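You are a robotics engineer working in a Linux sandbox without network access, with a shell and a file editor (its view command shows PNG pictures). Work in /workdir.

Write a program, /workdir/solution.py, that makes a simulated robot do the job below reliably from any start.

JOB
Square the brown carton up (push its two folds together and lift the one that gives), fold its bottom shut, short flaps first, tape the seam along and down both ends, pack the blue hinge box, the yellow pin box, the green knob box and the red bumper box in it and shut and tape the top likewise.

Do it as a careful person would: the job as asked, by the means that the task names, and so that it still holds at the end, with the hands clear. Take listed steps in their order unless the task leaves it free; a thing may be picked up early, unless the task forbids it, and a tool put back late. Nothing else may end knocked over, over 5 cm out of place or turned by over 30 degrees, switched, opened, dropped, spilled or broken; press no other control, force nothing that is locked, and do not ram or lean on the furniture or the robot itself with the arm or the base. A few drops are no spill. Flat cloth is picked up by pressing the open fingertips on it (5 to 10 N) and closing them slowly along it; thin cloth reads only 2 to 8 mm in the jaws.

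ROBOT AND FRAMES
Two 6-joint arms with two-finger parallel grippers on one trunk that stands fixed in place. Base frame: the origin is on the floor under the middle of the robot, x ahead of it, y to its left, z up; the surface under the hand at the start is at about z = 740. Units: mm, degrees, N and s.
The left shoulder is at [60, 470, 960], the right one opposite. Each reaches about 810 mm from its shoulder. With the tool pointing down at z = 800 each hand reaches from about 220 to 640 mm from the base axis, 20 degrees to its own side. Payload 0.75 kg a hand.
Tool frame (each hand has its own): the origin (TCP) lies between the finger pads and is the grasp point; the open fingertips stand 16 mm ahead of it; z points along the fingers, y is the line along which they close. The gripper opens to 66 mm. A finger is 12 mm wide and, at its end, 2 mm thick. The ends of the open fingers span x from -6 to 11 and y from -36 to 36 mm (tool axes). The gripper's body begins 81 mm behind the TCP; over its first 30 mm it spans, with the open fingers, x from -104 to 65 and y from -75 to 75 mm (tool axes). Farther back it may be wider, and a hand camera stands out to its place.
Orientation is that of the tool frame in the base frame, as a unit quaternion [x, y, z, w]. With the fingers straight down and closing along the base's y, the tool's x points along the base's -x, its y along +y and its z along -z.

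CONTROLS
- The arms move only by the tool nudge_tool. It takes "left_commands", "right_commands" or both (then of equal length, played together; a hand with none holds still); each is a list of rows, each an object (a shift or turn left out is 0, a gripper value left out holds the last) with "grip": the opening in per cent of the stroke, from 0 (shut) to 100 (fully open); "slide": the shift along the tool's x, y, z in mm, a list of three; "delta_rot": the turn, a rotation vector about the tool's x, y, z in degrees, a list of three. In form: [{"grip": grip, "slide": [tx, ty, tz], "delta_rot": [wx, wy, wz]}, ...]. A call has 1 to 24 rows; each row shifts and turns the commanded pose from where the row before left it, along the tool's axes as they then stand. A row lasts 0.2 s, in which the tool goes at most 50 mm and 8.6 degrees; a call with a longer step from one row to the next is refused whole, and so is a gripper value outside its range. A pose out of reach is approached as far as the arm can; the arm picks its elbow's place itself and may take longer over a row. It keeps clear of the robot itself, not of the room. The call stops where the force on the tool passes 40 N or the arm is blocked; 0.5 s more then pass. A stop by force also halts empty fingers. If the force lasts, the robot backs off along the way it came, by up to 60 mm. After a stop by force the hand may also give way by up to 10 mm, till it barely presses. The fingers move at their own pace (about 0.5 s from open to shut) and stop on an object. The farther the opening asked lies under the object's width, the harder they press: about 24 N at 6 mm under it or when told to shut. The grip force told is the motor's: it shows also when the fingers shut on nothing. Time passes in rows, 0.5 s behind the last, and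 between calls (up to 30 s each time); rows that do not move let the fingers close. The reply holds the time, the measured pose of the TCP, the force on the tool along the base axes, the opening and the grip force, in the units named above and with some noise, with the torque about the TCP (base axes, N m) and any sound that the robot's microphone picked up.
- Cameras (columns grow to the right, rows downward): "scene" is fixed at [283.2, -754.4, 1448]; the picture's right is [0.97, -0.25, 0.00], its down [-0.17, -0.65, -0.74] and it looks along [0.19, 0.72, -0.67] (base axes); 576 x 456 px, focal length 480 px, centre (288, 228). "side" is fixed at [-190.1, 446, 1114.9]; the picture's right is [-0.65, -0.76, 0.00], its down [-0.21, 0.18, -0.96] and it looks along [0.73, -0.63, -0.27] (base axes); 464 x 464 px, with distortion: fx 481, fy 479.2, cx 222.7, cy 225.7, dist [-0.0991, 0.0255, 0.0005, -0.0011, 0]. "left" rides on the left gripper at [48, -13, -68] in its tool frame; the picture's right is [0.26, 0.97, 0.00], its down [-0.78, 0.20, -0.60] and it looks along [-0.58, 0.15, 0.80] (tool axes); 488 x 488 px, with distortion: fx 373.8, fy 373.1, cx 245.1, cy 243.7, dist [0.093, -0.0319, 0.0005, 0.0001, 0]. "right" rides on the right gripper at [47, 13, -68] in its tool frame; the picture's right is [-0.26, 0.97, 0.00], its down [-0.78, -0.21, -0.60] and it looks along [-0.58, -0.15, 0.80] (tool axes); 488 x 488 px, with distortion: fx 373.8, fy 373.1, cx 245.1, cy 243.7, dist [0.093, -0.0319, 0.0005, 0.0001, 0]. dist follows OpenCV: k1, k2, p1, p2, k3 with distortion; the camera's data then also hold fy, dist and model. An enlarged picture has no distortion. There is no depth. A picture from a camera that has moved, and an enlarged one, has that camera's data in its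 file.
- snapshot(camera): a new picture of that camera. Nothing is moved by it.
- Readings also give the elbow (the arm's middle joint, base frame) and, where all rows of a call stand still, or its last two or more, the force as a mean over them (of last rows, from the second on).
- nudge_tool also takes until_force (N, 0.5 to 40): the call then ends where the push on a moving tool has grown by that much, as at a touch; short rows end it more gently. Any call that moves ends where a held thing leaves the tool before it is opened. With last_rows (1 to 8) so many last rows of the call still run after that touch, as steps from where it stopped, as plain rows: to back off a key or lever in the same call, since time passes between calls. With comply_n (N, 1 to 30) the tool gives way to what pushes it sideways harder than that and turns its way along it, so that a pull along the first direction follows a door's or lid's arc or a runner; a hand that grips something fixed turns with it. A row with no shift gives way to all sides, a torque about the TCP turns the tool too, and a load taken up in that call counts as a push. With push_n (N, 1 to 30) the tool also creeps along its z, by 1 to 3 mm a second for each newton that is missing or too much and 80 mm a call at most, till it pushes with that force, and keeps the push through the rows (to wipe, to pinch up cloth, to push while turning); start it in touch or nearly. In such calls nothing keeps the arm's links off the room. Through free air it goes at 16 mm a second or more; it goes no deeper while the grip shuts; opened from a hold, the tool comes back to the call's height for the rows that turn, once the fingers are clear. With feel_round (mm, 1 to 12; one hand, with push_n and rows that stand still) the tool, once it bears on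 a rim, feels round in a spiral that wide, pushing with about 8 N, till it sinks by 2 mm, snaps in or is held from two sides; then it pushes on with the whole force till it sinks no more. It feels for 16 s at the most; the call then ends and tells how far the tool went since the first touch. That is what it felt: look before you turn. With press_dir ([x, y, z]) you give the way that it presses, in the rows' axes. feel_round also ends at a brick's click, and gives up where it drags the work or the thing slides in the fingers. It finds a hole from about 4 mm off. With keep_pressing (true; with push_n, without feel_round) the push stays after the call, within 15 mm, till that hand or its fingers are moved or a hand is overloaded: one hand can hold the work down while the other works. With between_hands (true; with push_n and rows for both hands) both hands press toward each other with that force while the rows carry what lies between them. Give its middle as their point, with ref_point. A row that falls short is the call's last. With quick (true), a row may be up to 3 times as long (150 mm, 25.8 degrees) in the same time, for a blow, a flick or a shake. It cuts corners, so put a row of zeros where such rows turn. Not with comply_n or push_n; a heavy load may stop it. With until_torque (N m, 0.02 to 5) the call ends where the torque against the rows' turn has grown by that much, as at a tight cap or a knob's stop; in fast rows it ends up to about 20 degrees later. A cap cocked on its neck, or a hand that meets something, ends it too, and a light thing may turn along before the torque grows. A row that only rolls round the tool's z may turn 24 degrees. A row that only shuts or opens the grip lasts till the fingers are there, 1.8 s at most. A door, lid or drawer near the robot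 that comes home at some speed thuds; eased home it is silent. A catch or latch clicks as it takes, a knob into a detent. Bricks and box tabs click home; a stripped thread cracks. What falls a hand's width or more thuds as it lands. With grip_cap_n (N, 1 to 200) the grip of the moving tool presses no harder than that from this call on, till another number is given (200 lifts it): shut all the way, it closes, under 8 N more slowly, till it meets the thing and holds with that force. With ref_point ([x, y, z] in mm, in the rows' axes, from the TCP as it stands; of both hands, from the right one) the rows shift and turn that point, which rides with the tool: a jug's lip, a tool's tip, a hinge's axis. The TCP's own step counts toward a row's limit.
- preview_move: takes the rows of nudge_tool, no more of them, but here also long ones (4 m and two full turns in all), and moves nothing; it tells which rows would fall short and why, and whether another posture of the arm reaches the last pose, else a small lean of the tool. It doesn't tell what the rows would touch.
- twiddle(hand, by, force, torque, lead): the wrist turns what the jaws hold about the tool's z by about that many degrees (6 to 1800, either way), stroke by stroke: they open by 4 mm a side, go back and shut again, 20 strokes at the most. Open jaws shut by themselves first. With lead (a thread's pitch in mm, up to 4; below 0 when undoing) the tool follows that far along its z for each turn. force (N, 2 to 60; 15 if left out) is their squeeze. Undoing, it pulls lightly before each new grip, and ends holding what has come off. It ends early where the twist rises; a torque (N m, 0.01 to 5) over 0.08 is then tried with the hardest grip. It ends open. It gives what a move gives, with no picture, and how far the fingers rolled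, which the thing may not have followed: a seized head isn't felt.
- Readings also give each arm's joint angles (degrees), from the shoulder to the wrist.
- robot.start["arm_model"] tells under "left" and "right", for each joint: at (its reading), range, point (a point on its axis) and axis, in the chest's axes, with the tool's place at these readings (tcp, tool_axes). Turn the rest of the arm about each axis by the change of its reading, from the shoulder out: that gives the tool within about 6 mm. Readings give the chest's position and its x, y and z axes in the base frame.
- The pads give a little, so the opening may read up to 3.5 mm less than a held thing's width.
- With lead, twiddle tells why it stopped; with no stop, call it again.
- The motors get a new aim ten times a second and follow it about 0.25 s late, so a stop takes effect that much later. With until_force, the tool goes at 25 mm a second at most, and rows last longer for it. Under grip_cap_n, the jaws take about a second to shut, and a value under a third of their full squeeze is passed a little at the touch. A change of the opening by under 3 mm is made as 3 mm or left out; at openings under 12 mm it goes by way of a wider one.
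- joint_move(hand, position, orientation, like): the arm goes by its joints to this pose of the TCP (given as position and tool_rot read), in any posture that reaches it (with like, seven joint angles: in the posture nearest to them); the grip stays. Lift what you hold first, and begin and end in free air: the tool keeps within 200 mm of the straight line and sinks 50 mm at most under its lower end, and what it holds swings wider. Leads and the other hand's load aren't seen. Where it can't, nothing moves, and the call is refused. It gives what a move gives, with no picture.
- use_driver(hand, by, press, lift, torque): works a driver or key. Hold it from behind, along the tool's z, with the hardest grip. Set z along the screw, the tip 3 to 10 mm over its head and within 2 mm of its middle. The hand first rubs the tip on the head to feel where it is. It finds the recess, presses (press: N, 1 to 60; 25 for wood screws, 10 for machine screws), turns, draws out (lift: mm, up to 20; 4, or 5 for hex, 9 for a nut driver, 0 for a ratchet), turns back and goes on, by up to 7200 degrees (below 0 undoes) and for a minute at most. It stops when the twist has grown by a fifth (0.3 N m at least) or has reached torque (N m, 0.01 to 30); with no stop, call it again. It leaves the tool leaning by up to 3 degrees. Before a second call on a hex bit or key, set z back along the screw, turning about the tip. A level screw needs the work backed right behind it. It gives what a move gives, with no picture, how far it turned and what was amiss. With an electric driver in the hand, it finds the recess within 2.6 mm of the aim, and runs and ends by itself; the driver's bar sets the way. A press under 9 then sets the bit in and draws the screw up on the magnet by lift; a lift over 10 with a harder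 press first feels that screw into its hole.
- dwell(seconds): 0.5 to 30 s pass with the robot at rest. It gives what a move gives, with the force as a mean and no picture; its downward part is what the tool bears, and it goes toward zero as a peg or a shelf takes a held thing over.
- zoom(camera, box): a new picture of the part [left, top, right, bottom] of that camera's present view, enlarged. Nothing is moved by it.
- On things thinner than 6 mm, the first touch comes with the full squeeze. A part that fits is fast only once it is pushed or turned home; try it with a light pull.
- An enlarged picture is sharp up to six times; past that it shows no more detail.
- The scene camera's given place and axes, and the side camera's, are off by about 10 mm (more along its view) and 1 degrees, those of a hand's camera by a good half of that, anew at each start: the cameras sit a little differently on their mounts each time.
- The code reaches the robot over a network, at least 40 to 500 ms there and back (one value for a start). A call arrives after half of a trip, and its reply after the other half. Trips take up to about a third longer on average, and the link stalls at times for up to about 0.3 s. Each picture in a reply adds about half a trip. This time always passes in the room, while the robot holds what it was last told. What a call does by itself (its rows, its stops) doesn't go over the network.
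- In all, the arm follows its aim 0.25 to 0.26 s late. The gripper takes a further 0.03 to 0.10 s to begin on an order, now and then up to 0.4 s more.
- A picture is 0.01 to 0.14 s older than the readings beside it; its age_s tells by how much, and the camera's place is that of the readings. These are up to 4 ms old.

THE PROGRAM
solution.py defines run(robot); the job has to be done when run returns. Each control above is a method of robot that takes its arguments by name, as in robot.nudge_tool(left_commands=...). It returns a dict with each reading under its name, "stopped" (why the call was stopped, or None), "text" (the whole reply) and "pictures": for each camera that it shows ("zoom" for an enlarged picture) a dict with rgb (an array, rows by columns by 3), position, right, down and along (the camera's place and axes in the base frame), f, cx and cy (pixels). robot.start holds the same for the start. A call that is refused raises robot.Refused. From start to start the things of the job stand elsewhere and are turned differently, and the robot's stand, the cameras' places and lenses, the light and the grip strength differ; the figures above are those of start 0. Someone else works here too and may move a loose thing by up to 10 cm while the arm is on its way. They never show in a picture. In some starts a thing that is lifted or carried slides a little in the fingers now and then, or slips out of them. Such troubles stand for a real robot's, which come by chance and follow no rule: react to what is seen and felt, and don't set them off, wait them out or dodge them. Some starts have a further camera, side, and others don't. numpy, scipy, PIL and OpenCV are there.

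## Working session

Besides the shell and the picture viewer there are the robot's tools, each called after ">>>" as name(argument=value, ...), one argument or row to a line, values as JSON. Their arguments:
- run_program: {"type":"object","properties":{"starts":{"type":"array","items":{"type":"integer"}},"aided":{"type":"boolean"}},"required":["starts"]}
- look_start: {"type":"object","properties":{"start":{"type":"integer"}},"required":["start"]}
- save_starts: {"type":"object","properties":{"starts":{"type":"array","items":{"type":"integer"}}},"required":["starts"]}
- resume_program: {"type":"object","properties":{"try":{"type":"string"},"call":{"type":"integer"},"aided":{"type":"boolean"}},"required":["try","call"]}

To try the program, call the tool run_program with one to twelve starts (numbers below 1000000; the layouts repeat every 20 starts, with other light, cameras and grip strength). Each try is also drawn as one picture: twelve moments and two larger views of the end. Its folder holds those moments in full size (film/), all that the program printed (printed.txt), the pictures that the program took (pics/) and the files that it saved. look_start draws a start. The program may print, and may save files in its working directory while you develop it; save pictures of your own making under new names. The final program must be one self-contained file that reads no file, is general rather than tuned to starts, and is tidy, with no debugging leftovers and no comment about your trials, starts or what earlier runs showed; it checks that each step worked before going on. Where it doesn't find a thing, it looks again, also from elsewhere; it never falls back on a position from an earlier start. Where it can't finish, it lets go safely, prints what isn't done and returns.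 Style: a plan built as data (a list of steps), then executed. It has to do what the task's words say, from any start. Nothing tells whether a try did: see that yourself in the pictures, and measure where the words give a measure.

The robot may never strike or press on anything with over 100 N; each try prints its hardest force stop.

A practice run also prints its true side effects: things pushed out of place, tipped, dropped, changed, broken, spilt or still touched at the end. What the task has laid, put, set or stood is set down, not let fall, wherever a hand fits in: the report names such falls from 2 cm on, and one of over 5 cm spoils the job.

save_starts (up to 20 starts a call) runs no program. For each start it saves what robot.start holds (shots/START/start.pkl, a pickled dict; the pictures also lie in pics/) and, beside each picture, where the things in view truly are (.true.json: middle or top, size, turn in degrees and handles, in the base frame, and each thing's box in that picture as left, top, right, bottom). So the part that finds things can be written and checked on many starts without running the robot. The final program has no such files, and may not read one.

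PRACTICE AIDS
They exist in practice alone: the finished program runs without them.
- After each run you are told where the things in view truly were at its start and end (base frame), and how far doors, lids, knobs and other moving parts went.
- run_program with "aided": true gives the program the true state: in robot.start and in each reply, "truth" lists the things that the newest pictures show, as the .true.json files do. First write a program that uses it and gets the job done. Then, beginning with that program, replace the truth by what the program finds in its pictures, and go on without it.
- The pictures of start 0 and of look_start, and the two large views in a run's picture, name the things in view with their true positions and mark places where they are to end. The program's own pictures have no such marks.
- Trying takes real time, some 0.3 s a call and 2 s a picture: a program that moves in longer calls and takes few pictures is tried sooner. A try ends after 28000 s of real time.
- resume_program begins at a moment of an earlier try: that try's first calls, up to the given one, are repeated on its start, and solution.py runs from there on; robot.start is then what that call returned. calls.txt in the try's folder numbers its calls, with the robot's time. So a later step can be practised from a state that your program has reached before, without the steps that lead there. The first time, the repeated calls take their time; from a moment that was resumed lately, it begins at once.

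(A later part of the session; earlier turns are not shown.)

```bash
cd /workdir; cat src/00_head.py src/10_arm.py
```

```text
"""Erect a flat carton, tape its bottom, pack four boxes and tape its top.

Lengths are in mm and angles in degrees, in the robot's base frame.
"""
from contextlib import suppress
from copy import copy
from functools import cached_property
from itertools import product

import cv2
import numpy as np
from scipy.ndimage import gaussian_filter1d, map_coordinates
from scipy.optimize import least_squares
from scipy.spatial.distance import cdist
from scipy.spatial.transform import Rotation

HANDS = ("left", "right")
OTHER = {"left": "right", "right": "left"}
SIDE = {"left": 1, "right": -1}
X, Y, Z = np.eye(3)


class Failed(Exception):
    """A step did not work out."""


class Stopped(Failed):
    """The robot has cut a move short."""


# ---------------------------------------------------------------- geometry

def vec(*v):
    return np.array(v, float)


def norm(v):
    return float(np.linalg.norm(v))


def unit(v):
    v = np.asarray(v, float)
    return v / np.linalg.norm(v, axis=-1, keepdims=True)


def sin(a):
    return np.sin(np.radians(a))


def cos(a):
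    return np.cos(np.radians(a))


def atan2(y, x):
    return np.degrees(np.arctan2(y, x))


def wrap(a, period=360.0):
    return (a + period / 2) % period - period / 2


def rx(a):
    c, s = cos(a), sin(a)
    return np.array([[1, 0, 0], [0, c, -s], [0, s, c]])


def ry(a):
    c, s = cos(a), sin(a)
    return np.array([[c, 0, s], [0, 1, 0], [-s, 0, c]])


def rz(a):
    c, s = cos(a), sin(a)
    return np.array([[c, -s, 0], [s, c, 0], [0, 0, 1]])


def turn(rotvec):
    return cv2.Rodrigues(np.radians(np.asarray(rotvec, float)))[0]


def turn_of(matrix):
    return np.degrees(Rotation.from_matrix(matrix).as_rotvec())


def axes(z, y=None, x=None):
    """Axes with this z, and y (or x) as near as can be to the one given."""
    z = unit(z)
    x = unit(np.cross(y, z) if x is None else x - z * (z @ x))
    return np.column_stack([x, np.cross(z, x), z])


class Pose:
    """A rigid frame; `pose @ other` chains frames, `pose(points)` maps points.

    As a goal for a hand it may also carry the force (N) that the hand is to exert there.
    """
    force = np.zeros(3)

    def __init__(self, p=(0, 0, 0), R=None):
        self.p = np.array(p, float)
        self.R = np.eye(3) if R is None else np.array(R, float)

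    def __matmul__(self, other):
        return Pose(self(other.p), self.R @ other.R)

    def __call__(self, points):
        return np.asarray(points, float) @ self.R.T + self.p

    def __add__(self, shift):
        return Pose(self.p + shift, self.R)

    def __sub__(self, shift):
        return Pose(self.p - shift, self.R)

    def inv(self):
        return Pose(-self.R.T @ self.p, self.R.T)

    def pushing(self, force):
        pose = Pose(self.p, self.R)
        pose.force = np.asarray(force, float)
        return pose

    def back(self, distance):
        return self + -distance * self.R[:, 2]

    def turned(self, rotvec, about):
        R = turn(rotvec)
        return Pose(about + R @ (self.p - about), R @ self.R)

    def toward(self, other, share):
        return Pose(self.p + share * (other.p - self.p),
                    self.R @ turn(share * turn_of(self.R.T @ other.R))
                    ).pushing(self.force + share * (other.force - self.force))

    def gap(self, other):
        return norm(other.p - self.p), norm(turn_of(self.R.T @ other.R))

    @property
    def yaw(self):
        return atan2(self.R[1, 0], self.R[0, 0])


def placed(x, y, z, yaw=0.0, roll=0.0):
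    return Pose((x, y, z), rz(yaw) @ rx(roll))


def small_pose(six):
    return Pose(six[:3], turn(six[3:6]))


# ---------------------------------------------------------------- the robot

class Arm:
    """Kinematics of one arm, with the corrections that calibration finds.

    Joint angles are kept in the right arm's sense; the left arm mirrors them.
    """
    UPPER = vec(59.55, 0, 300)
    FORE, HAND = 300.0, 199.7
    LOW = vec(-175, -104, 2, -175, -105, -175)
    HIGH = vec(175, 70, 178, 175, 126, 175)
    STIFFNESS = vec(1350, 4500, 3800, 800, 1600, 250)   # N mm for each degree
    BODY = np.array([(0, -48, -89, 34), (0, 0, -89, 34), (0, 48, -89, 34), (46, -14, -80, 25), (46, 14, -80, 25),
                     (-74, 0, -140, 36), (0, 0, -130, 45), (0, 0, -170, 38)])   # balls: x, y, z, radius
    FRICTION = vec(0.26, 0.6, 0.43, 0.17, 0.13, 0.32)   # degrees that a joint stops short

    offset = np.zeros(3)   # of the arm's true place from the one that its readings go by

    def __init__(self, name, start):
        self.name = name
        self.mirror = vec(-1, 1, 1, -1, 1, -1) if name == "left" else np.ones(6)
        self.shoulder = vec(*start["arm_model"][name]["point"][1]) + np.round(start["chest position"])
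        self.zero = np.zeros(6)
        self.mount = Pose()
        self.given_camera = self.read_pose(start).inv() @ picture_pose(start["pictures"][name])

    def read_pose(self, reply):
        return Pose(reply[self.name + "_position"] + self.offset,
                    Rotation.from_quat(reply[self.name + "_tool_rot"]).as_matrix())

    def read_joints(self, reply):
        coarse = np.delete(reply[self.name + "_joint angles"], 2) * self.mirror
        fine = self.joints(self.read_pose(reply), coarse)
        return coarse if fine is None or np.abs(fine - coarse).max() > 1 else fine

    def links(self, q):
        """Elbow, wrist and tool pose at these joint angles."""
        upper = rz(q[0]) @ ry(q[1])
        fore = upper @ ry(q[2])
        elbow = self.shoulder + upper @ self.UPPER
        wrist = elbow + self.FORE * fore[:, 2]
        R = fore @ rz(q[3]) @ ry(q[4]) @ rz(q[5])
        return elbow, wrist, Pose(wrist + self.HAND * R[:, 2], R)

    def tool(self, q):
        return self.links(q)[2]

    def balls(self, postures, width, held):
        """Centres (for each posture) and radii of balls that fill the arm, its hand and what it holds."""
        q = np.atleast_2d(postures)
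        upper = Rotation.from_euler("ZY", q[:, :2], degrees=True)
        fore = Rotation.from_euler("ZY", np.c_[q[:, 0], q[:, 1] + q[:, 2]], degrees=True)
        R = (fore * Rotation.from_euler("ZYZ", q[:, 3:], degrees=True)).as_matrix()
        elbow = self.shoulder + upper.apply(self.UPPER)
        wrist = elbow + fore.apply(self.FORE * Z)
        fingers = [(3, s * (width / 2 + 1 + 0.22 * d), 16 - d, 5 + 0.3 * d) for s in (1, -1) for d in (5, 22, 45, 70)]
        own = np.vstack([fingers, self.BODY, *held])
        hand = wrist[:, None] + np.einsum("nij,mj->nmi", R, own[:, :3] + self.HAND * Z)
        forearm = np.linspace(wrist, elbow, 7, axis=1)
        return np.concatenate([hand, forearm], 1), np.r_[own[:, 3], [36] * 7]

    def give(self, q, force, at=None):
        """How far the soft joints have to be aimed past q to exert a force, at the TCP or at a point."""
        elbow, wrist, tool = self.links(q)
        across = rz(q[0]) @ Y
        fore = rz(q[0]) @ ry(q[1] + q[2])
        shafts = [Z, across, across, fore[:, 2], fore @ rz(q[3]) @ Y, tool.R[:, 2]]
        levers = (tool.p if at is None else at) - np.array([self.shoulder] * 2 + [elbow] + [wrist] * 3)
        return (np.cross(shafts, levers) @ force) / self.STIFFNESS

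    def sag(self, q):
        """How far the joints have to be aimed past q to carry the arm itself."""
        elbow, _, tool = self.links(q)
        return self.give(q, 12 * Z, elbow) * (0, 1, 0, 0, 0, 0) + self.give(q, 6.2 * Z, tool.back(120).p)

    def joints(self, pose, near=None):
        """Joint angles that give this tool pose, or None if it is too far."""
        w = pose.p - self.HAND * pose.R[:, 2] - self.shoulder
        r, d, a = np.hypot(w[0], w[1]), norm(w), norm(self.UPPER)
        c = (a * a + d * d - self.FORE ** 2) / (2 * a * d)
        if abs(c) > 1:
            return None
        upper = atan2(r, w[2]) - np.degrees(np.arccos(c))
        fore = atan2(r - a * sin(upper), w[2] - a * cos(upper)) % 360
        waist, lift = atan2(w[1], w[0]), upper - atan2(self.UPPER[0], self.UPPER[2])
        M = (rz(waist) @ ry(fore)).T @ pose.R
        bend = np.degrees(np.arccos(np.clip(M[2, 2], -1, 1)))
        both = [vec(waist, lift, fore - lift, atan2(s * M[1, 2], s * M[0, 2]), s * bend,
                    atan2(s * M[2, 1], -s * M[2, 0])) for s in (1, -1)]
        if near is None:
            return both[0]
        return near + min((wrap(q - near) for q in both), key=lambda dq: np.abs(dq).sum())

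    def ways(self, poses):
        """For both postures of the wrist: the margin left on a way through these poses, and the first angles.

        A straight wrist counts as a limit, too.
        """
        first = self.joints(poses[0])
        if first is None:
            return [(-99.0, None)]
        ways = []
        for start in (wrap(first), wrap(first * (1, 1, 1, 1, -1, 1) + (0, 0, 0, 180, 0, 180))):
            q, room = start, self.margin(start)
            for a, b in zip(poses, poses[1:]):
                for share in np.linspace(0, 1, 2 + int(a.gap(b)[1] / 8 + a.gap(b)[0] / 50))[1:]:
                    q = self.joints(a.toward(b, share), q)
                    room = min(room, self.margin(q), 99 if q is None else abs(q[4]))
            ways.append((room, start))
        return ways

    def room(self, poses):
        return max(room for room, _ in self.ways(poses))

    def posture(self, poses, near):
        """Joint angles for the first of these poses from which the arm can go through them all."""
        ways = [(min(room, 8) - np.abs(q - near).sum() / 200, q) for room, q in self.ways(poses) if room > 1.5]
        if not ways:
            raise Failed(f"the {self.name} hand cannot reach {poses[0].p.round()}")
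        return max(ways, key=lambda way: way[0])[1]

    def margin(self, q):
        """Degrees left to the nearest joint limit, for true joint angles."""
        if q is None:
            return -99.0
        return min((q - self.zero - self.LOW).min(), (self.HIGH - q + self.zero).min())

    @property
    def camera(self):
        """The hand camera's true pose in the tool frame."""
        return self.mount @ self.given_camera


def picture_pose(picture):
    R = np.column_stack([picture["right"], picture["down"], picture["along"]])
    return Pose(picture["position"], Rotation.from_matrix(R).as_matrix())


class View:
    """A picture together with the pose and the lens of its camera."""

    def __init__(self, picture, camera):
        self.camera = camera
        self.rgb = picture["rgb"]
        self.given = self.pose = picture_pose(picture)
        self.focal = vec(picture["f"], picture.get("fy", picture["f"]))
        self.centre = vec(picture["cx"], picture["cy"])
        self.dist = np.array(picture.get("dist", np.zeros(5)), float)
        self.joints = None   # as read, of the camera's arm
        self.robot = None    # centres and radii of balls that fill what shows of the robot

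    def pixels(self, points, pose=None):
        """Where points show; those behind or far beside the camera land far outside."""
        local = (pose or self.pose).inv()(points)
        xy = local[..., :2] / np.maximum(local[..., 2:], 1e-3)
        r2 = np.minimum((xy ** 2).sum(-1, keepdims=True), 1.5)
        xy = xy * (1 + self.dist[0] * r2 + self.dist[1] * r2 ** 2)
        return np.clip(xy * self.focal + self.centre - 0.5, -1e4, 1e4)

    def local_rays(self, pixels):
        xy = seen = (np.asarray(pixels, float) + 0.5 - self.centre) / self.focal
        for _ in range(6):
            r2 = (xy ** 2).sum(-1, keepdims=True)
            xy = seen / (1 + self.dist[0] * r2 + self.dist[1] * r2 ** 2)
        return unit(np.concatenate([xy, np.ones_like(xy[..., :1])], -1))

    def on_level(self, pixels, z):
        """The points at height z that show at these pixels."""
        rays = self.local_rays(pixels) @ self.pose.R.T
        return self.pose.p + rays * (z - self.pose.p[2]) / np.minimum(rays[..., 2:], -1e-3)

    def inside(self, pixels, border=3):
        size = vec(*self.rgb.shape[1::-1])
        return ((pixels >= border) & (pixels <= size - 1 - border)).all(-1)


class Rig:
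    """Moves the two arms in true (calibrated) coordinates and takes their pictures.

    The joints are soft, so each command is aimed off by what friction, sag and
    the wanted force will take away.
    """
    STROKE = 66.0
    sounds = ""
    PARKED = {"left": vec(-15, -25, 115, 0, 85, -15), "right": vec(15, -25, 115, 0, 85, 15)}

    def __init__(self, robot):
        self.robot = robot
        self.reply = robot.start
        self.arms = {h: Arm(h, robot.start) for h in HANDS}
        self.sent, self.aim, self.push, self.trend, self.trim, self.load = {}, {}, {}, {}, {}, {}
        self.held = {hand: [] for hand in HANDS}   # balls in the tool frame
        self.point = {hand: np.zeros(3) for hand in HANDS}   # where in the tool frame forces act
        self.blocks = {}                           # the things to keep clear of, by name
        for hand in HANDS:
            self.load[hand] = (0.0, np.zeros(3))
            self.take_over(hand)

    def take_over(self, hand):
        """The robot has dropped its command and holds the measured pose."""
        self.sent[hand] = self.arms[hand].read_pose(self.reply)
        self.aim[hand] = self.arms[hand].read_joints(self.reply)
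        self.push[hand], self.trend[hand], self.trim[hand] = np.zeros(3), np.zeros(6), np.zeros(6)

    def shift(self, by):
        """The arms have turned out to stand this far from where they were taken to."""
        for hand, arm in self.arms.items():
            arm.shoulder, arm.offset, self.sent[hand] = arm.shoulder + by, arm.offset + by, self.sent[hand] + by

    def joints(self, hand):
        return self.arms[hand].read_joints(self.reply) + self.arms[hand].zero

    def pose(self, hand):
        return self.arms[hand].tool(self.joints(hand))

    def aimed(self, hand):
        return self.arms[hand].tool(self.aim[hand] + self.arms[hand].zero).pushing(self.push[hand])

    def width(self, hand):
        return self.reply[hand + "_gripper_width"]

    def call(self, control, **arguments):
        self.reply = getattr(self.robot, control)(**arguments)
        self.sounds += str(self.reply.get("heard", ""))
        return self.reply

    def heard(self):
        """The sounds since this was last asked."""
        sounds, self.sounds = self.sounds, ""
        return sounds

    def wait(self, seconds=0.5):
        self.call("dwell", seconds=seconds)

    def grip(self, hand, width, **options):
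        """Set the opening in mm; returns the opening that the fingers came to."""
        rows = [{"grip": float(np.clip(100 * width / self.STROKE, 0, 100))}]
        self.call("nudge_tool", **{hand + "_commands": rows}, **options)
        if self.reply["stopped"]:
            self.take_over(hand)
        return self.width(hand)

    def command(self, hand, q, force):
        """The pose to send so that the arm comes to these true joint angles."""
        arm, (weight, middle) = self.arms[hand], self.load[hand]
        read = q - arm.zero
        self.trend[hand] = np.clip(self.trend[hand] + (read - self.aim[hand]) / 0.2, -1, 1)
        self.aim[hand], self.push[hand] = read, force
        return arm.tool(read + arm.FRICTION * self.trend[hand] + self.trim[hand] + arm.sag(q)
                        + arm.give(q, force, arm.tool(q)(self.point[hand]))
                        + arm.give(q, weight * Z, arm.tool(q)(middle)))

    def play(self, tracks):
        """Run equally long lists of (true joint angles, force)."""
        rows = {h: [] for h in tracks}
        for points in zip(*tracks.values()):
            goals = {h: self.command(h, *point) for h, point in zip(tracks, points)}
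            count = max(1, int(np.ceil(max(np.divide(self.sent[h].gap(goals[h]), (48, 8.3)).max() for h in goals))))
            for hand, goal in goals.items():
                for left in range(count, 0, -1):
                    pose = self.sent[hand].toward(goal, 1 / left)
                    step, self.sent[hand] = self.sent[hand].inv() @ pose, pose
                    rows[hand].append({"slide": step.p.tolist(), "delta_rot": turn_of(step.R).tolist()})
        for first in range(0, len(rows[hand]), 24):
            self.call("nudge_tool", **{h + "_commands": r[first:first + 24] for h, r in rows.items()})
            if self.reply["stopped"]:
                for hand in tracks:
                    self.take_over(hand)
                raise Stopped(self.reply["stopped"])

    def tracks(self, paths, step=35.0, swing=7.0):
        """Joint angles and forces along straight lines through equally many poses for each hand."""
        here = {h: self.aimed(h) for h in paths}
        tracks = {h: [(self.aim[h] + self.arms[h].zero, None)] for h in paths}
        for goals in zip(*paths.values()):
            gaps = np.array([(*here[h].gap(goal), norm(goal.force - here[h].force)) for h, goal in zip(paths, goals)])
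            done, stride = 0.0, 1 / max(1, np.ceil((gaps / (step, swing, step)).max()))
            while done < 0.9999:
                for share in np.minimum(1, done + stride / 2 ** np.arange(6)):
                    poses = {h: here[h].toward(goal, share) for h, goal in zip(paths, goals)}
                    joints = {h: self.arms[h].joints(poses[h], tracks[h][-1][0]) for h in paths}
                    for hand, q in joints.items():
                        if self.arms[hand].margin(q) < 1.5:
                            raise Failed(f"the {hand} hand cannot reach {poses[hand].p.round()}")
                    if all(np.abs(q - tracks[h][-1][0]).max() < 11 for h, q in joints.items()):
                        break
                for hand in paths:
                    tracks[hand].append((joints[hand], poses[hand].force))
                done = share
            here = dict(zip(paths, goals))
        return {h: track[1:] for h, track in tracks.items()}

    def move_both(self, paths, step=35.0, swing=7.0):
        self.play(self.tracks(paths, step, swing))

    def move(self, hand, *poses, **pace):
        self.move_both({hand: poses}, **pace)

    def swing(self, goals, step=38.0):
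        """Go to these true joint angles (a set for each hand), straight in joint space."""
        starts = {h: self.aim[h] + self.arms[h].zero for h in goals}
        count = 1
        for hand, goal in goals.items():
            self.trim[hand] = np.zeros(6)
            poses = [self.arms[hand].tool(q) for q in np.linspace(starts[hand], goal, 13)]
            gaps = np.array([a.gap(b) for a, b in zip(poses, poses[1:])])
            count = max(count, int(np.ceil(12 * (gaps / (step, step / 5)).max())))
        self.play({h: [(q, np.zeros(3)) for q in np.linspace(starts[h], goal, count + 1)[1:]]
                   for h, goal in goals.items()})

    def solids(self, but=()):
        return [solid for name, thing in self.blocks.items() if name not in but for solid in thing.solids()]

    def balls(self, hand):
        centres, radii = self.arms[hand].balls(self.joints(hand), self.width(hand), self.held[hand])
        return centres[0], radii

    def clearance(self, hand, postures, but=()):
        """For each posture, how near the arm comes to a block or to the other arm."""
        centres, radii = self.arms[hand].balls(postures, self.width(hand), self.held[hand])
        theirs, sizes = self.balls(OTHER[hand])
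        gaps = [(cdist(centres.reshape(-1, 3), theirs) - sizes).min(1).reshape(len(centres), -1)]
        for pose, half in self.solids(but):
            beyond = np.abs(pose.inv()(centres)) - half
            gaps.append(np.linalg.norm(np.maximum(beyond, 0), axis=-1) + np.minimum(beyond.max(-1), 0))
        return (np.min(gaps, 0) - radii).min(1)

    def route(self, hand, goal, room=30.0):
        """Postures to swing through so that the arm gets to the goal clear of everything."""
        arm, weights = self.arms[hand], vec(7, 7, 5, 2.5, 3.5, 1.5)
        ends = np.array([self.aim[hand] + arm.zero, goal])
        near = self.clearance(hand, ends) - 2

        def length(*postures):
            return np.linalg.norm(np.diff(postures, axis=0) * weights, axis=1).sum()

        def free(a, b):
            postures = np.linspace(a, b, 2 + int(length(a, b) / 15))
            away = np.linalg.norm((postures[:, None] - ends) * weights, axis=-1)
            return (self.clearance(hand, postures) >= np.minimum(room, (near + 0.12 * away).min(1))).all()

        if free(*ends):
            return [goal]
        random, reached, routes = np.random.default_rng(0), ([], []), []
        for i in range(900):
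            middle = ends[0] + random.uniform() * (ends[1] - ends[0])
            via = np.clip(middle + random.normal(size=6) * (50 + i / 3) / weights,
                          arm.LOW + arm.zero + 5, arm.HIGH + arm.zero - 5)
            linked = [free(end, via) for end in ends]
            if all(linked):
                routes.append([via, goal])
            elif any(linked):
                side = linked.index(True)
                reached[side].append(via)
                for other in sorted(reached[1 - side], key=lambda q: length(q, via))[:2]:
                    if free(via, other):
                        routes.append([other, via, goal] if side else [via, other, goal])
            if len(routes) >= 12:
                break
        if not routes:
            raise Failed(f"the {hand} arm finds no free way")
        return min(routes, key=lambda vias: length(ends[0], *vias))

    def ease(self, hand, poses, but=()):
        """The least of the degrees left to the joints on a way, and the millimetres of room where it starts."""
        return max(room if q is None else min(room, self.clearance(hand, q, but)[0])
                   for room, q in self.arms[hand].ways(poses))

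    def travel(self, hand, *poses, step=38.0):
        """Go through free air to the first of these poses, in a posture that suits them all."""
        self.go(hand, self.arms[hand].posture(poses, self.joints(hand)), step)

    def go(self, hand, goal, step=38.0):
        for q in self.route(hand, goal):
            self.swing({hand: q}, step)
        shift, twist = self.pose(hand).gap(self.aimed(hand))
        if shift > 18 or twist > 6 or np.abs(self.joints(hand) - goal).max() > 30:
            self.jump(hand, goal)

    def back_off(self, hand):
        """Stop pushing and draw the empty hand back, the way that leaves it the most room."""
        pose = self.aimed(hand).pushing(0 * Z)
        self.move(hand, pose, step=10)
        ways = [pose.back(60), pose + 60 * Z, pose.back(30) + 30 * Z]
        joints = [self.arms[hand].joints(way, self.joints(hand)) for way in ways]
        rooms = [self.clearance(hand, q)[0] if self.arms[hand].margin(q) > 3 else -np.inf for q in joints]
        with suppress(Failed):
            self.move(hand, ways[np.argmax(rooms)], step=12)

    def parked(self, hand):
        return norm(self.joints(hand) - self.PARKED[hand]) < 10

    def park(self, *hands):
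        for hand in hands:
            self.go(hand, self.PARKED[hand])

    def jump(self, hand, q):
        """Let the robot find its own way to these true joint angles; the command is then known exactly."""
        arm = self.arms[hand]
        pose = arm.tool(q - arm.zero)
        self.call("joint_move", hand=hand, position=(pose.p - arm.offset).tolist(),
                  orientation=Rotation.from_matrix(pose.R).as_quat().tolist(),
                  like=np.insert((q - arm.zero) * arm.mirror, 2, 0).tolist())
        self.take_over(hand)
        if not self.reply["stopped"]:
            self.sent[hand], self.aim[hand] = pose, q - arm.zero

    def settle(self, hands, within=1.0, tries=4):
        """In free air, aim off by what the joints still fall short."""
        for _ in range(tries):
            off = [h for h in hands if max(self.pose(h).gap(self.aimed(h))) > within]
            if not off:
                return
            for hand in off:
                miss = self.aim[hand] - self.arms[hand].read_joints(self.reply)
                self.trim[hand] = self.trim[hand] + 0.8 * miss
                self.trend[hand] = np.clip(self.trend[hand] + miss / 0.4, -1, 1)
            self.move_both({h: [self.aimed(h)] for h in off})

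    def look(self, hand):
        view = View(self.robot.snapshot(camera=hand)["pictures"][hand], hand)
        arm = self.arms[hand]
        view.joints = arm.read_joints(self.reply)
        view.robot = [np.concatenate([own[:8], other]) for own, other in zip(self.balls(hand), self.balls(OTHER[hand]))]
        view.pose = self.true_camera(view, arm.zero, arm.mount)
        return view

    def true_camera(self, view, zero, mount):
        arm = self.arms[view.camera]
        return arm.tool(view.joints + zero) @ mount @ arm.tool(view.joints).inv() @ (view.given + arm.offset)
```

```bash
cd /workdir; cat src/40_see.py src/50_erect.py
```

```text
# ---------------------------------------------------------------- looking

def viewpoints(rig, hand, points, distance, but):
    """Postures from which a hand's camera has a free view of these points, the handiest first."""
    arm, target, postures, costs = rig.arms[hand], points.mean(0), [], []
    for bearing, slope, roll in product(range(0, 360, 30), (50, 65, 80), range(0, 360, 45)):
        along = -rz(bearing) @ ry(-slope) @ X
        camera = Pose(target - distance * along, axes(along, y=-Z) @ rz(roll) @ rx(-9))
        for room, q in arm.ways([camera @ arm.camera.inv()]):
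            if room > 8 and abs(q[4]) > 15:
                postures.append(q)
                costs.append(np.abs(q - rig.joints(hand)) @ (2, 1, 1, 0.5, 0.5, 0.4) + 3 * abs(slope - 65))
    found, solids, other = [], rig.solids(but), rig.balls(OTHER[hand])
    for q, cost, room in zip(postures, costs, rig.clearance(hand, postures) if postures else []):
        if room > 35:
            eye = (arm.tool(q) @ arm.camera).p
            found.append((cost + 1000 * (behind_balls(eye, points, *other) | behind(eye, points, solids)).mean(), q))
    return [q for _, q in sorted(found, key=lambda pair: pair[0])]


def look_at(rig, hand, points, eyes, but=(), distance=280):
    """A picture of these points, taken well away from the `eyes` so far, or None if there is no such place."""
    distance = max(distance, 2.1 * np.linalg.norm(points - points.mean(0), axis=1).max())
    if rig.width(hand) < 60:
        rig.grip(hand, 66)
    for q in viewpoints(rig, hand, points, distance, but):
        eye = (rig.arms[hand].tool(q) @ rig.arms[hand].camera).p
        if all(norm(eye - other) > distance / 3 for other in eyes):
            eyes.append(eye)
            rig.go(hand, q)
            rig.wait()
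            return Picture(rig.look(hand))
    return None


def recognise(picture, thing, around=None, to_beat=0.0):
    """Update a thing from a picture; it is sought near where it was, or widely around a spot.

    Returns how well it fits there, or 0 if it is not seen.
    """
    if around is None:
        found = picture.locate(thing, 114, range(-30, 31, 5))
    else:
        found = picture.locate(thing.moved(np.r_[(around - thing.pose.p)[:2], 0, 0, 0, 0]), 240, thing.turns)
    quality = picture.quality(found)
    if quality < max(thing.plain, to_beat):
        return 0.0
    vars(thing).update(vars(found))
    thing.rest()
    return quality


def find(job, things, hands=HANDS):
    """Look over the table, part by part and from new sides each round, till all these things are seen."""
    rig, seen = job.rig, dict.fromkeys(things, 0.0)
    parts = [(hand, vec(450, y, TABLE), []) for hand, y in (("left", 130), ("right", -220), ("right", -560))]
    for _ in range(3):
        for hand, spot, eyes in parts:
            doubtful = [thing for thing in things if seen[thing] < 1.25 * thing.plain]
            picture = doubtful and hand in hands and look_at(rig, hand, spot + CORNERS * (160, 160, 0), eyes)
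            if picture:
                for thing in doubtful:
                    seen[thing] = recognise(picture, thing, spot, seen[thing]) or seen[thing]
                if hand == "left":
                    rig.park(hand)
        if all(seen.values()):
            return
    raise Failed(f"the {min(seen, key=seen.get).name} is nowhere to be seen")


def see(job, thing, hand="right"):
    """Look at a thing till a picture bears out what is known of it; returns its pose."""
    eyes = []
    for attempt in range(5):
        expected = thing.lines()
        picture = look_at(job.rig, hand, corners(thing.solids()), eyes, but=(thing.name,))
        if picture and recognise(picture, thing):
            if np.linalg.norm(thing.lines() - expected, axis=-1).max() < 35:
                return thing.pose
        elif attempt == 2:
            find(job, [thing], [h for h in HANDS if h == hand or job.rig.parked(h)])
            eyes = []
    raise Failed(f"the {thing.name} is not to be seen as it should be")


def glance(job, thing, hand):
    """Look at a thing from close by, where the hand is; True if it is still about where it was."""
    picture = Picture(job.rig.look(hand))
    starts = [thing.moved(np.r_[shift, 0, 0, 0]) for shift in [0 * X, *CORNERS * (4, 4, 6)]]
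    found = picture.polish(max((picture.fit(start) for start in starts), key=picture.quality))
    if picture.quality(found) < thing.plain or max(found.pose.gap(thing.pose)) > 14:
        return False
    thing.pose = placed(*found.pose.p, found.pose.yaw)
    return True


def take(job, hand, thing, choose, opening, squeeze):
    """Grip a thing from above, with a last look on the way down, since it may have been moved meanwhile.

    `choose()` gives the tool's pose on the thing and the poses that are to follow; the former is returned.
    """
    rig = job.rig
    for _ in range(5):
        see(job, thing, hand)
        grasp, onward = choose()
        rig.grip(hand, opening, grip_cap_n=200)
        rig.travel(hand, thing.pose @ grasp + 90 * Z, thing.pose @ grasp, *onward)
        rig.move(hand, thing.pose @ grasp + 45 * Z, step=20)
        rig.settle([hand], 1.2)
        rig.wait()
        if glance(job, thing, hand):
            rig.move(hand, thing.pose @ grasp + 30 * Z, thing.pose @ grasp, step=10)
            note(job, "at the thing")
            if abs(rig.grip(hand, 0, grip_cap_n=squeeze) - thing.breadth) < 5:
                del rig.blocks[thing.name]
                return grasp
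            rig.grip(hand, opening, grip_cap_n=200)
        rig.move(hand, rig.aimed(hand) + 70 * Z, step=20)
    raise Failed(f"the {hand} hand does not get hold of the {thing.name}")


def table_height(spots):
    """The level at which most of the spots on the table lie."""
    levels = spots[(np.abs(spots - (600, -230, TABLE)) < (330, 550, 12)).all(1), 2]
    if len(levels) < 20:
        return TABLE
    near = np.abs(levels - levels[:, None]) < 1.5
    return levels[near[near.sum(1).argmax()]].mean()


def standing_board(spots):
    """The room that the instruction board takes, from the spots that were matched above the table."""
    spots = spots[(spots[:, 2] > TABLE + 70) & (np.abs(spots - (700, -230, 900)) < (400, 600, 250)).all(1)]
    if len(spots) < 30:
        return Thing(Pose())
    for _ in range(5):
        middle, (_, _, R) = spots.mean(0), np.linalg.svd(spots - spots.mean(0), full_matrices=False)
        off = np.abs((spots - middle) @ R[2])
        spots = spots[off < max(8, 2 * off.mean())]
    R = axes(R[2], x=-Z)
    low, high = np.percentile((spots - middle) @ R, (0.5, 99.5), axis=0)
    return Thing(Pose(middle, R), cuboid(low - (35, 35, 6), high + (130, 35, 6)))


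def fit_hold(job, view):
    """How the gun lies in the fingers, or None if it is not seen there; its springy twist is not kept."""
    tool = Pose(R=Gun.GRASP.R)
    view.pose, view.robot = tool @ job.rig.arms["right"].camera, (np.zeros((0, 3)), np.zeros(0))
    picture, was = Picture(view), Handle(tool @ job.hold @ Pose(Gun.GRASP.p))
    random, best = np.random.default_rng(0), was
    for width in (0.2, 0.5, 1, 1, 1.4):
        starts = [was.moved(width * random.normal(size=6) * (7, 0, 3, 0, 9, 0) + (0, 0, 0, -roll * twist, 0, twist))
                  for twist in np.linspace(-14, 14, 9) for roll in (0, 0.8)]
        best = max([best] + [picture.fit(start, (24, 10, 4)) for start in starts], key=picture.quality)
        best = picture.fit(best, (6, 3))
        if picture.quality(best) > 0.225:
            break
    if picture.quality(best) < Handle.plain:
        return None
    roll, pivot, twist = turn_of(best.pose.R)
    if np.hypot(roll, twist) < 6:
        job.hold = tool.inv() @ Pose(best.pose.p * (1, 0, 1), ry(pivot)) @ Pose(-Gun.GRASP.p)
    return tool.inv() @ best.pose @ Pose(-Gun.GRASP.p)


def see_roller(job):
    """Look at the gun in the hand; returns where its roller is, from the middle of the carton's shut end."""
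    gun = fit_hold(job, job.rig.look("right"))
    if gun is None:
        raise Failed("the tape gun has slipped")
    return (job.carton.pose.inv() @ job.rig.pose("right") @ gun)(Gun.ROLLER) - Carton.LID * Z


# ---------------------------------------------------------------- squaring and moving the carton

def fingertip(point, along, camera, finger=0, width=66.0):
    """The tool's pose with the end of its fingers (finger 1 or -1: of that one alone) at a point."""
    R = axes(along, x=camera)
    return Pose(point - R @ vec(3, finger * (width / 2 + 1), 16), R)


def down(heading, pitch):
    return unit(heading) * cos(pitch) - Z * sin(pitch)


def at_level(point, z):
    return vec(point[0], point[1], z)


def slide_flat(job, goal):
    """Press both hands' fingertips on the flat carton and slide it; from far off the right hand does it alone."""
    rig, start = job.rig, job.carton.pose
    path = [start.toward(goal, share) for share in np.linspace(0, 1, 5)]

    def ease(tip):
        way = [pose @ tip for pose in (start + 50 * Z, *path, goal + 50 * Z)]
        return min(15, *[rig.ease("left", poses, but=("carton", "table")) for poses in (way, way[1:], way[-2::-1])])

    lefts = [fingertip(vec(x, x / 28 - 7.8, 40), cos(pitch) * ry(-heading) @ -X + sin(pitch) * Y, -Y)
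             for x, pitch, heading in product((130, 100, 160), (60, 50, 70), (25, 10, 40))]
    tips = {"left": max(lefts, key=ease), "right": fingertip(vec(-110, -6.5, 0), Y, Z)}
    if ease(tips["left"]) < 3:
        tips = {"right": fingertip(-6.5 * Y, Y, Z)}
    ways = {hand: [pose @ tip for pose in path] for hand, tip in tips.items()}
    pulls = {hand: (way[-1].p - way[0].p) * 2 / max(10, norm(way[-1].p - way[0].p)) for hand, way in ways.items()}
    for hand, way in ways.items():
        rig.grip(hand, 0)
        rig.travel(hand, way[0] + 50 * Z, *way, way[-1] + 50 * Z)
    rig.move_both({h: [way[0] + 10 * Z] for h, way in ways.items()})
    rig.move_both({h: [way[0], way[0].pushing(-6 * Z)] for h, way in ways.items()}, step=5)
    rig.move_both({h: [pose.pushing(pulls[h] - 6 * Z) for pose in way] for h, way in ways.items()}, step=12, swing=3)
    note(job, "slid")
    rig.move_both({h: [way[-1], way[-1] + 50 * Z] for h, way in ways.items()}, step=15)
    job.carton.pose = goal
    rig.park("left")


def bring_flat(job, goal):
    """Bring the flat carton to where both hands reach its folds."""
    for _ in range(6):
        shift, twist = see(job, job.carton).gap(goal)
        if shift < 10 and twist < 3.5:
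            return
        slide_flat(job, goal)
    raise Failed("the flat carton does not slide into place")


class Folds:
    """The two hands at the flat carton's folds, as the angle between its walls opens from 2 degrees."""

    def __init__(self, job):
        self.rig, pose = job.rig, job.carton.pose
        self.left, _, self.front = pose.R.T
        self.angle = 90 - job.carton.skew
        self.hinge = at_level(pose.p, TABLE) + self.left * (Carton.HALF_LENGTH + Carton.HALF_WIDTH * cos(self.angle))
        self.hinge += self.hinge - self.low_fold(self.angle)
        self.raised = dict.fromkeys(HANDS, 0.0)   # how much too high each hand feels the table

    def low_fold(self, angle):
        """It is pushed to the right as the carton opens, to where both hands can clamp the tube."""
        return self.hinge - self.left * np.interp(angle, (25, 70), (0, 100))

    def high_fold(self, angle):
        return (self.low_fold(angle) + (Carton.CARD + 2 * Carton.HALF_WIDTH * sin(angle)) * Z
                - 2 * (Carton.HALF_LENGTH + Carton.HALF_WIDTH * cos(angle)) * self.left)

    def stop(self, angle, out=0.0, up=0.0):
        up = up + self.raised["left"] + np.interp(angle, (20, 45), (2.5, 7))
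        point = self.low_fold(angle) + (1 + out) * self.left + up * Z
        return fingertip(point, down(-self.left, np.interp(angle, (40, 70), (66, 42))), self.front, 1, 2)

    def lift(self, angle, out=0.0, up=0.0):
        point = self.high_fold(angle) - out * self.left + (self.raised["right"] + up) * Z
        return fingertip(point, down(self.left, 70), self.front, -1)

    def feel_table(self):
        """The folds only give where they are pushed within 2 mm of their creases."""
        rig, height = self.rig, self.high_fold(2)[2] - TABLE - 0.4

        def touch(up):
            return {"left": self.stop(2, 12, up - 1.7), "right": self.lift(2, 14, up - height)}

        rig.grip("left", 0)
        rig.travel("left", touch(60)["left"], self.stop(2), self.stop(97))
        rig.travel("right", touch(60)["right"], self.lift(2), self.lift(90), self.lift(134))
        rig.move_both({h: [pose] for h, pose in touch(10).items()}, step=15)
        rig.move_both({h: [pose, pose.pushing(-6 * Z)] for h, pose in touch(-2).items()}, step=4)
        note(self.job, "touch firm")
        rig.move_both({h: [pose.pushing(-3 * Z)] for h, pose in touch(-1).items()}, step=4)
        note(self.job, "touch light")
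        self.raised = {h: rig.pose(h).p[2] - pose.p[2] for h, pose in touch(0).items()}

    def squeeze(self, angles, forces):
        paths = {"left": [], "right": []}
        for angle, force in zip(angles, forces):
            push = (force * unit(self.low_fold(angle) + Carton.CARD * Z - self.high_fold(angle))
                    - np.interp(angle, (70, 90), (0, 3)) * Z)
            press = np.interp(angle, (20, 45), (4, 1))
            paths["left"].append(self.stop(angle).pushing(-(push @ self.left) * self.left - press * Z))
            paths["right"].append(self.lift(angle).pushing(push))
        self.rig.move_both(paths, step=6)
        self.angle = angles[-1]

    def span(self):
        return norm(self.rig.pose("left")(vec(3, 2, 16)) - self.rig.pose("right")(vec(3, -34, 16)))

    def open(self, force):
        """Squeeze and lift; True if the folds came as much nearer to each other as they must."""
        angle = self.angle
        self.rig.move_both({"left": [self.stop(angle, 10).pushing(-3 * Z)], "right": [self.lift(angle, 10)]}, step=5)
        self.rig.settle(["right"], 0.8)
        self.squeeze((angle, angle), (4, force))
        before = self.span()
        angles = np.linspace(angle, max(angle + 5, 36), 8)[1:]
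        forces = np.interp(angles, (12, 25, 50), (force, 10, 7))
        self.squeeze(angles, forces)
        nearer = np.diff([norm(self.high_fold(a) - self.low_fold(a)) for a in (angles[-1], angle)])[0]
        note(self.job, f"opening: nearer {before - self.span():.1f} of {nearer:.1f} raised {np.array(list(self.raised.values()))}")
        if abs(before - self.span() - nearer) < 10:
            return True
        self.squeeze(np.r_[angles[::-1], angle], np.r_[forces[::-1], 0])
        self.rig.move_both({"left": [self.stop(angle, 10), self.stop(angle, 10, 60)],
                            "right": [self.lift(angle, 10), self.lift(angle, 10, 60)]}, step=15)
        return False

    def overbend(self, until):
        """The walls spring back by some 45 degrees, so they are held that far past square for a while."""
        rig, left = self.rig, self.left
        self.squeeze([a for a in (42, 48, 55, 62, 70, 80, 90) if a > self.angle] + [97], [7] * 8)
        rig.move("right", self.lift(97).pushing(2 * left - 8 * Z))
        rig.move("left", self.stop(97, 10), self.stop(97, 40, 60), self.stop(97, 150, 150))
        rig.move("right", *[self.lift(a).pushing(np.interp(a, (97, 125), (2, 0)) * left
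                                                 - np.interp(a, (97, 125), (8, 5)) * Z)
                            for a in np.linspace(97, until, 9)], step=10)
        rig.wait(4)
        note(self.job, "overbent")
        rig.move("right", *[self.lift(a).pushing(-np.interp(a, (88, 135), (0, 5)) * Z) for a in np.linspace(until, 88, 10)],
                 self.lift(88, 30, 10), self.lift(88, 100, 60), step=10)


def square_up(job, place):
    """Push the two folds together, lift the right one and bend the walls past square."""
    carton = job.carton
    for higher, force in ((0, 18), (-2, 22), (2, 22), (0, 26)):
        if abs(carton.skew) <= 15:
            return
        if carton.skew > 70:
            bring_flat(job, place)
        folds = Folds(job)
        folds.job = job
        folds.feel_table()
        folds.raised["right"] += higher
        if folds.open(force if folds.angle < 12 else 10):
            break
        job.rig.park("left")
        see(job, carton)
    else:
        raise Failed("the carton does not open")
    folds.overbend(134)
    carton.pose = Pose(folds.low_fold(90) - Carton.HALF_LENGTH * folds.left + Carton.FLANK * Z, carton.pose.R)
    carton.skew = 0.0
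    see(job, job.carton)
    if abs(carton.skew) > 15:
        raise Failed("the carton does not stay square")


def clamp(pose, hand, at, roll, pitch, gap=0.0, force=0.0):
    """A hand's two fingertips on its end wall, at (y, z); with no roll they lie across the tube."""
    inward = -SIDE[hand] * X
    R = rx(roll) @ axes(down(inward, pitch), x=-Z)
    end = vec(3 - 5 * np.clip(pitch / 12, -1, 1), 0, 16)
    return (pose @ Pose(vec(0, *at) - (Carton.END + gap) * inward - R @ end, R)).pushing(force * pose.R @ inward)


def carry(job, path, at, rolls, pitches, force, width):
    """Clamp the carton between the two hands and take it through these poses."""
    rig = job.rig

    def hands(*stations):
        return {h: [clamp(path[i] + up * Z, h, at, roll, pitches[i], gap, push) for i, gap, push, up in stations]
                for h, roll in zip(HANDS, rolls)}

    before, after = hands((0, 20, 0, 30), (0, 20, 0, 0)), hands((-1, 22, 0, 0), (-1, 25, 0, 60))
    held = hands(*[(i, 0, force, 0) for i in range(len(path))])
    for hand in HANDS:
        rig.grip(hand, width)
        rig.travel(hand, *before[hand], *held[hand], *after[hand])
    rig.move_both(before)
    rig.move_both(hands((0, 0, 0, 0), (0, 0, force, 0)), step=5)
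    note(job, "tips clamped")
    for i in range(1, len(path) - 1):
        with suppress(Stopped):   # it cannot be let go of in the air
            rig.move_both({h: [poses[i]] for h, poses in held.items()}, step=12, swing=4)
        if i in (2, 3, 5): note(job, f"tips {i}")
    rig.move_both(hands((-1, 0, force, -1), (-1, 0, 0, 0), (-1, 22, 0, 0)), step=4)
    rig.move_both(after)


def confirm(job, was):
    """See that the carton has been turned over, and does not rather lie or stand as it did."""
    carton = job.carton
    job.rig.park("left")
    picture = look_at(job.rig, "right", corners(carton.solids() + was.solids()), [], but=(carton.name,))
    if picture and recognise(picture, was, to_beat=recognise(picture, carton)):
        vars(carton).update(vars(was))
        raise Failed("the carton has slipped from the hands")
    see(job, carton)


def stand_up(job, goal):
    """Stand the open tube on its top flaps."""
    was, start = copy(job.carton), job.carton.pose
    if not was.lying:
        return
    swung = [Pose((start + 85 * Z).toward(goal + 35 * Z, share).p, start.toward(goal, share).R)
             for share in (0.2, 0.5, 0.8, 1)]
    path = [start, start + 40 * Z, *swung, goal + 8 * Z, goal]
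    carry(job, path, (-22, 0), (0, 180), np.zeros(len(path)), 6, 66)
    job.carton.pose = goal
    confirm(job, was)


def drag(job, goal):
    """Pinch the standing near flap and drag the carton to its place."""
    rig, carton = job.rig, job.carton
    for _ in range(3):
        shift, twist = carton.pose.gap(Pose(at_level(goal.p, carton.pose.p[2]), goal.R))
        if shift < 12 and twist < 4:
            return
        path = [carton.pose.toward(Pose(at_level(goal.p, carton.pose.p[2]), goal.R), s) for s in np.linspace(0, 1, 7)]
        pinches = [Pose((0, Carton.FLANK - Carton.CARD / 2, Carton.RIM - 8), axes(-Z, x=s * X)) for s in (1, -1)]
        pinch = max(pinches, key=lambda pinch: rig.arms["right"].room([pose @ pinch for pose in path]))
        poses = [pose @ pinch for pose in path]
        rig.grip("right", 40)
        rig.travel("right", poses[0] + 60 * Z, *poses)
        rig.move("right", poses[0], step=12)
        rig.grip("right", 0, grip_cap_n=14)
        note(job, "pinched")
        rig.move("right", *[pose + 2 * Z for pose in poses], poses[-1], step=10, swing=4)
        rig.grip("right", 40, grip_cap_n=200)
        rig.move("right", poses[-1] + 60 * Z, step=15)
        carton.pose = path[-1]
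        see(job, job.carton)
    raise Failed("the carton does not follow the hand")


def tip_over(job, goal):
    """Lay the carton, shut end up, on its far wall, so that its open end faces the robot.

    The hands roll the way that it would swing by itself, and their fingers stay on the walls if it does.
    """
    carton = job.carton
    was, start = copy(carton), carton.pose
    if was.lying:
        return
    swung = [placed(*(start.p + share * (goal.p - start.p))[:2], TABLE + height,
                    start.yaw + min(1, 1.6 * share) * wrap(goal.yaw - start.yaw), roll)
             for share, height, roll in ((0.1, 156, 12), (0.35, 180, 35), (0.6, 184, 60), (0.8, 152, 80), (1, 112, 90))]
    path = [start, *swung, goal @ Pose(R=rx(180))]
    carry(job, path, (46, 14), (-40, -30), (18, 15, 5, 0, 6, 12, 12), 14, 34)
    carton.pose, carton.upper, carton.lower, carton.taped = goal, np.zeros(4), 90.0, False
    confirm(job, was)


def raise_up(job, goal):
    """Pinch the lying carton's upper flap and roll the carton onto its bottom."""
    rig, carton = job.rig, job.carton
    was, start, ways = copy(carton), carton.pose, []
    if not was.lying:
        return
    for camera, slant, bend in product((1, -1), (0, 20, 40, -20), (0, 15)):
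        poses = []
        for share in np.linspace(0, 1, 9):
            tilt = 90 * (1 - share)
            pose = placed(*(start.p + share * (goal.p - start.p))[:2],
                          TABLE + Carton.FLANK * sin(tilt) + (Carton.LID + 1.6) * cos(tilt),
                          start.yaw + share * wrap(goal.yaw - start.yaw), -tilt)
            crease = Pose((0, Carton.CARD / 2 - Carton.FLANK, Carton.LONG_CREASE), rx(bend * (1 - share)))
            poses.append(pose @ crease @ Pose(76 * Z, ry(-slant) @ axes(-Z, x=camera * X)))
        room = rig.ease("right", [poses[0].back(40), *poses], but=("carton",))
        ways.append((min(25, room) - 0.1 * (bend + abs(slant)), poses))
    poses = max(ways, key=lambda way: way[0])[1]
    rig.grip("right", 66)
    rig.travel("right", poses[0].back(40), *poses)
    rig.move("right", poses[0], step=10)
    rig.grip("right", 0, grip_cap_n=20)
    note(job, "pinched")
    with suppress(Stopped):
        rig.move("right", *poses[1:], step=12, swing=4)
    rig.grip("right", 40, grip_cap_n=200)
    rig.move("right", rig.aimed("right").back(60), step=15)
    carton.pose = goal
    confirm(job, was)
```

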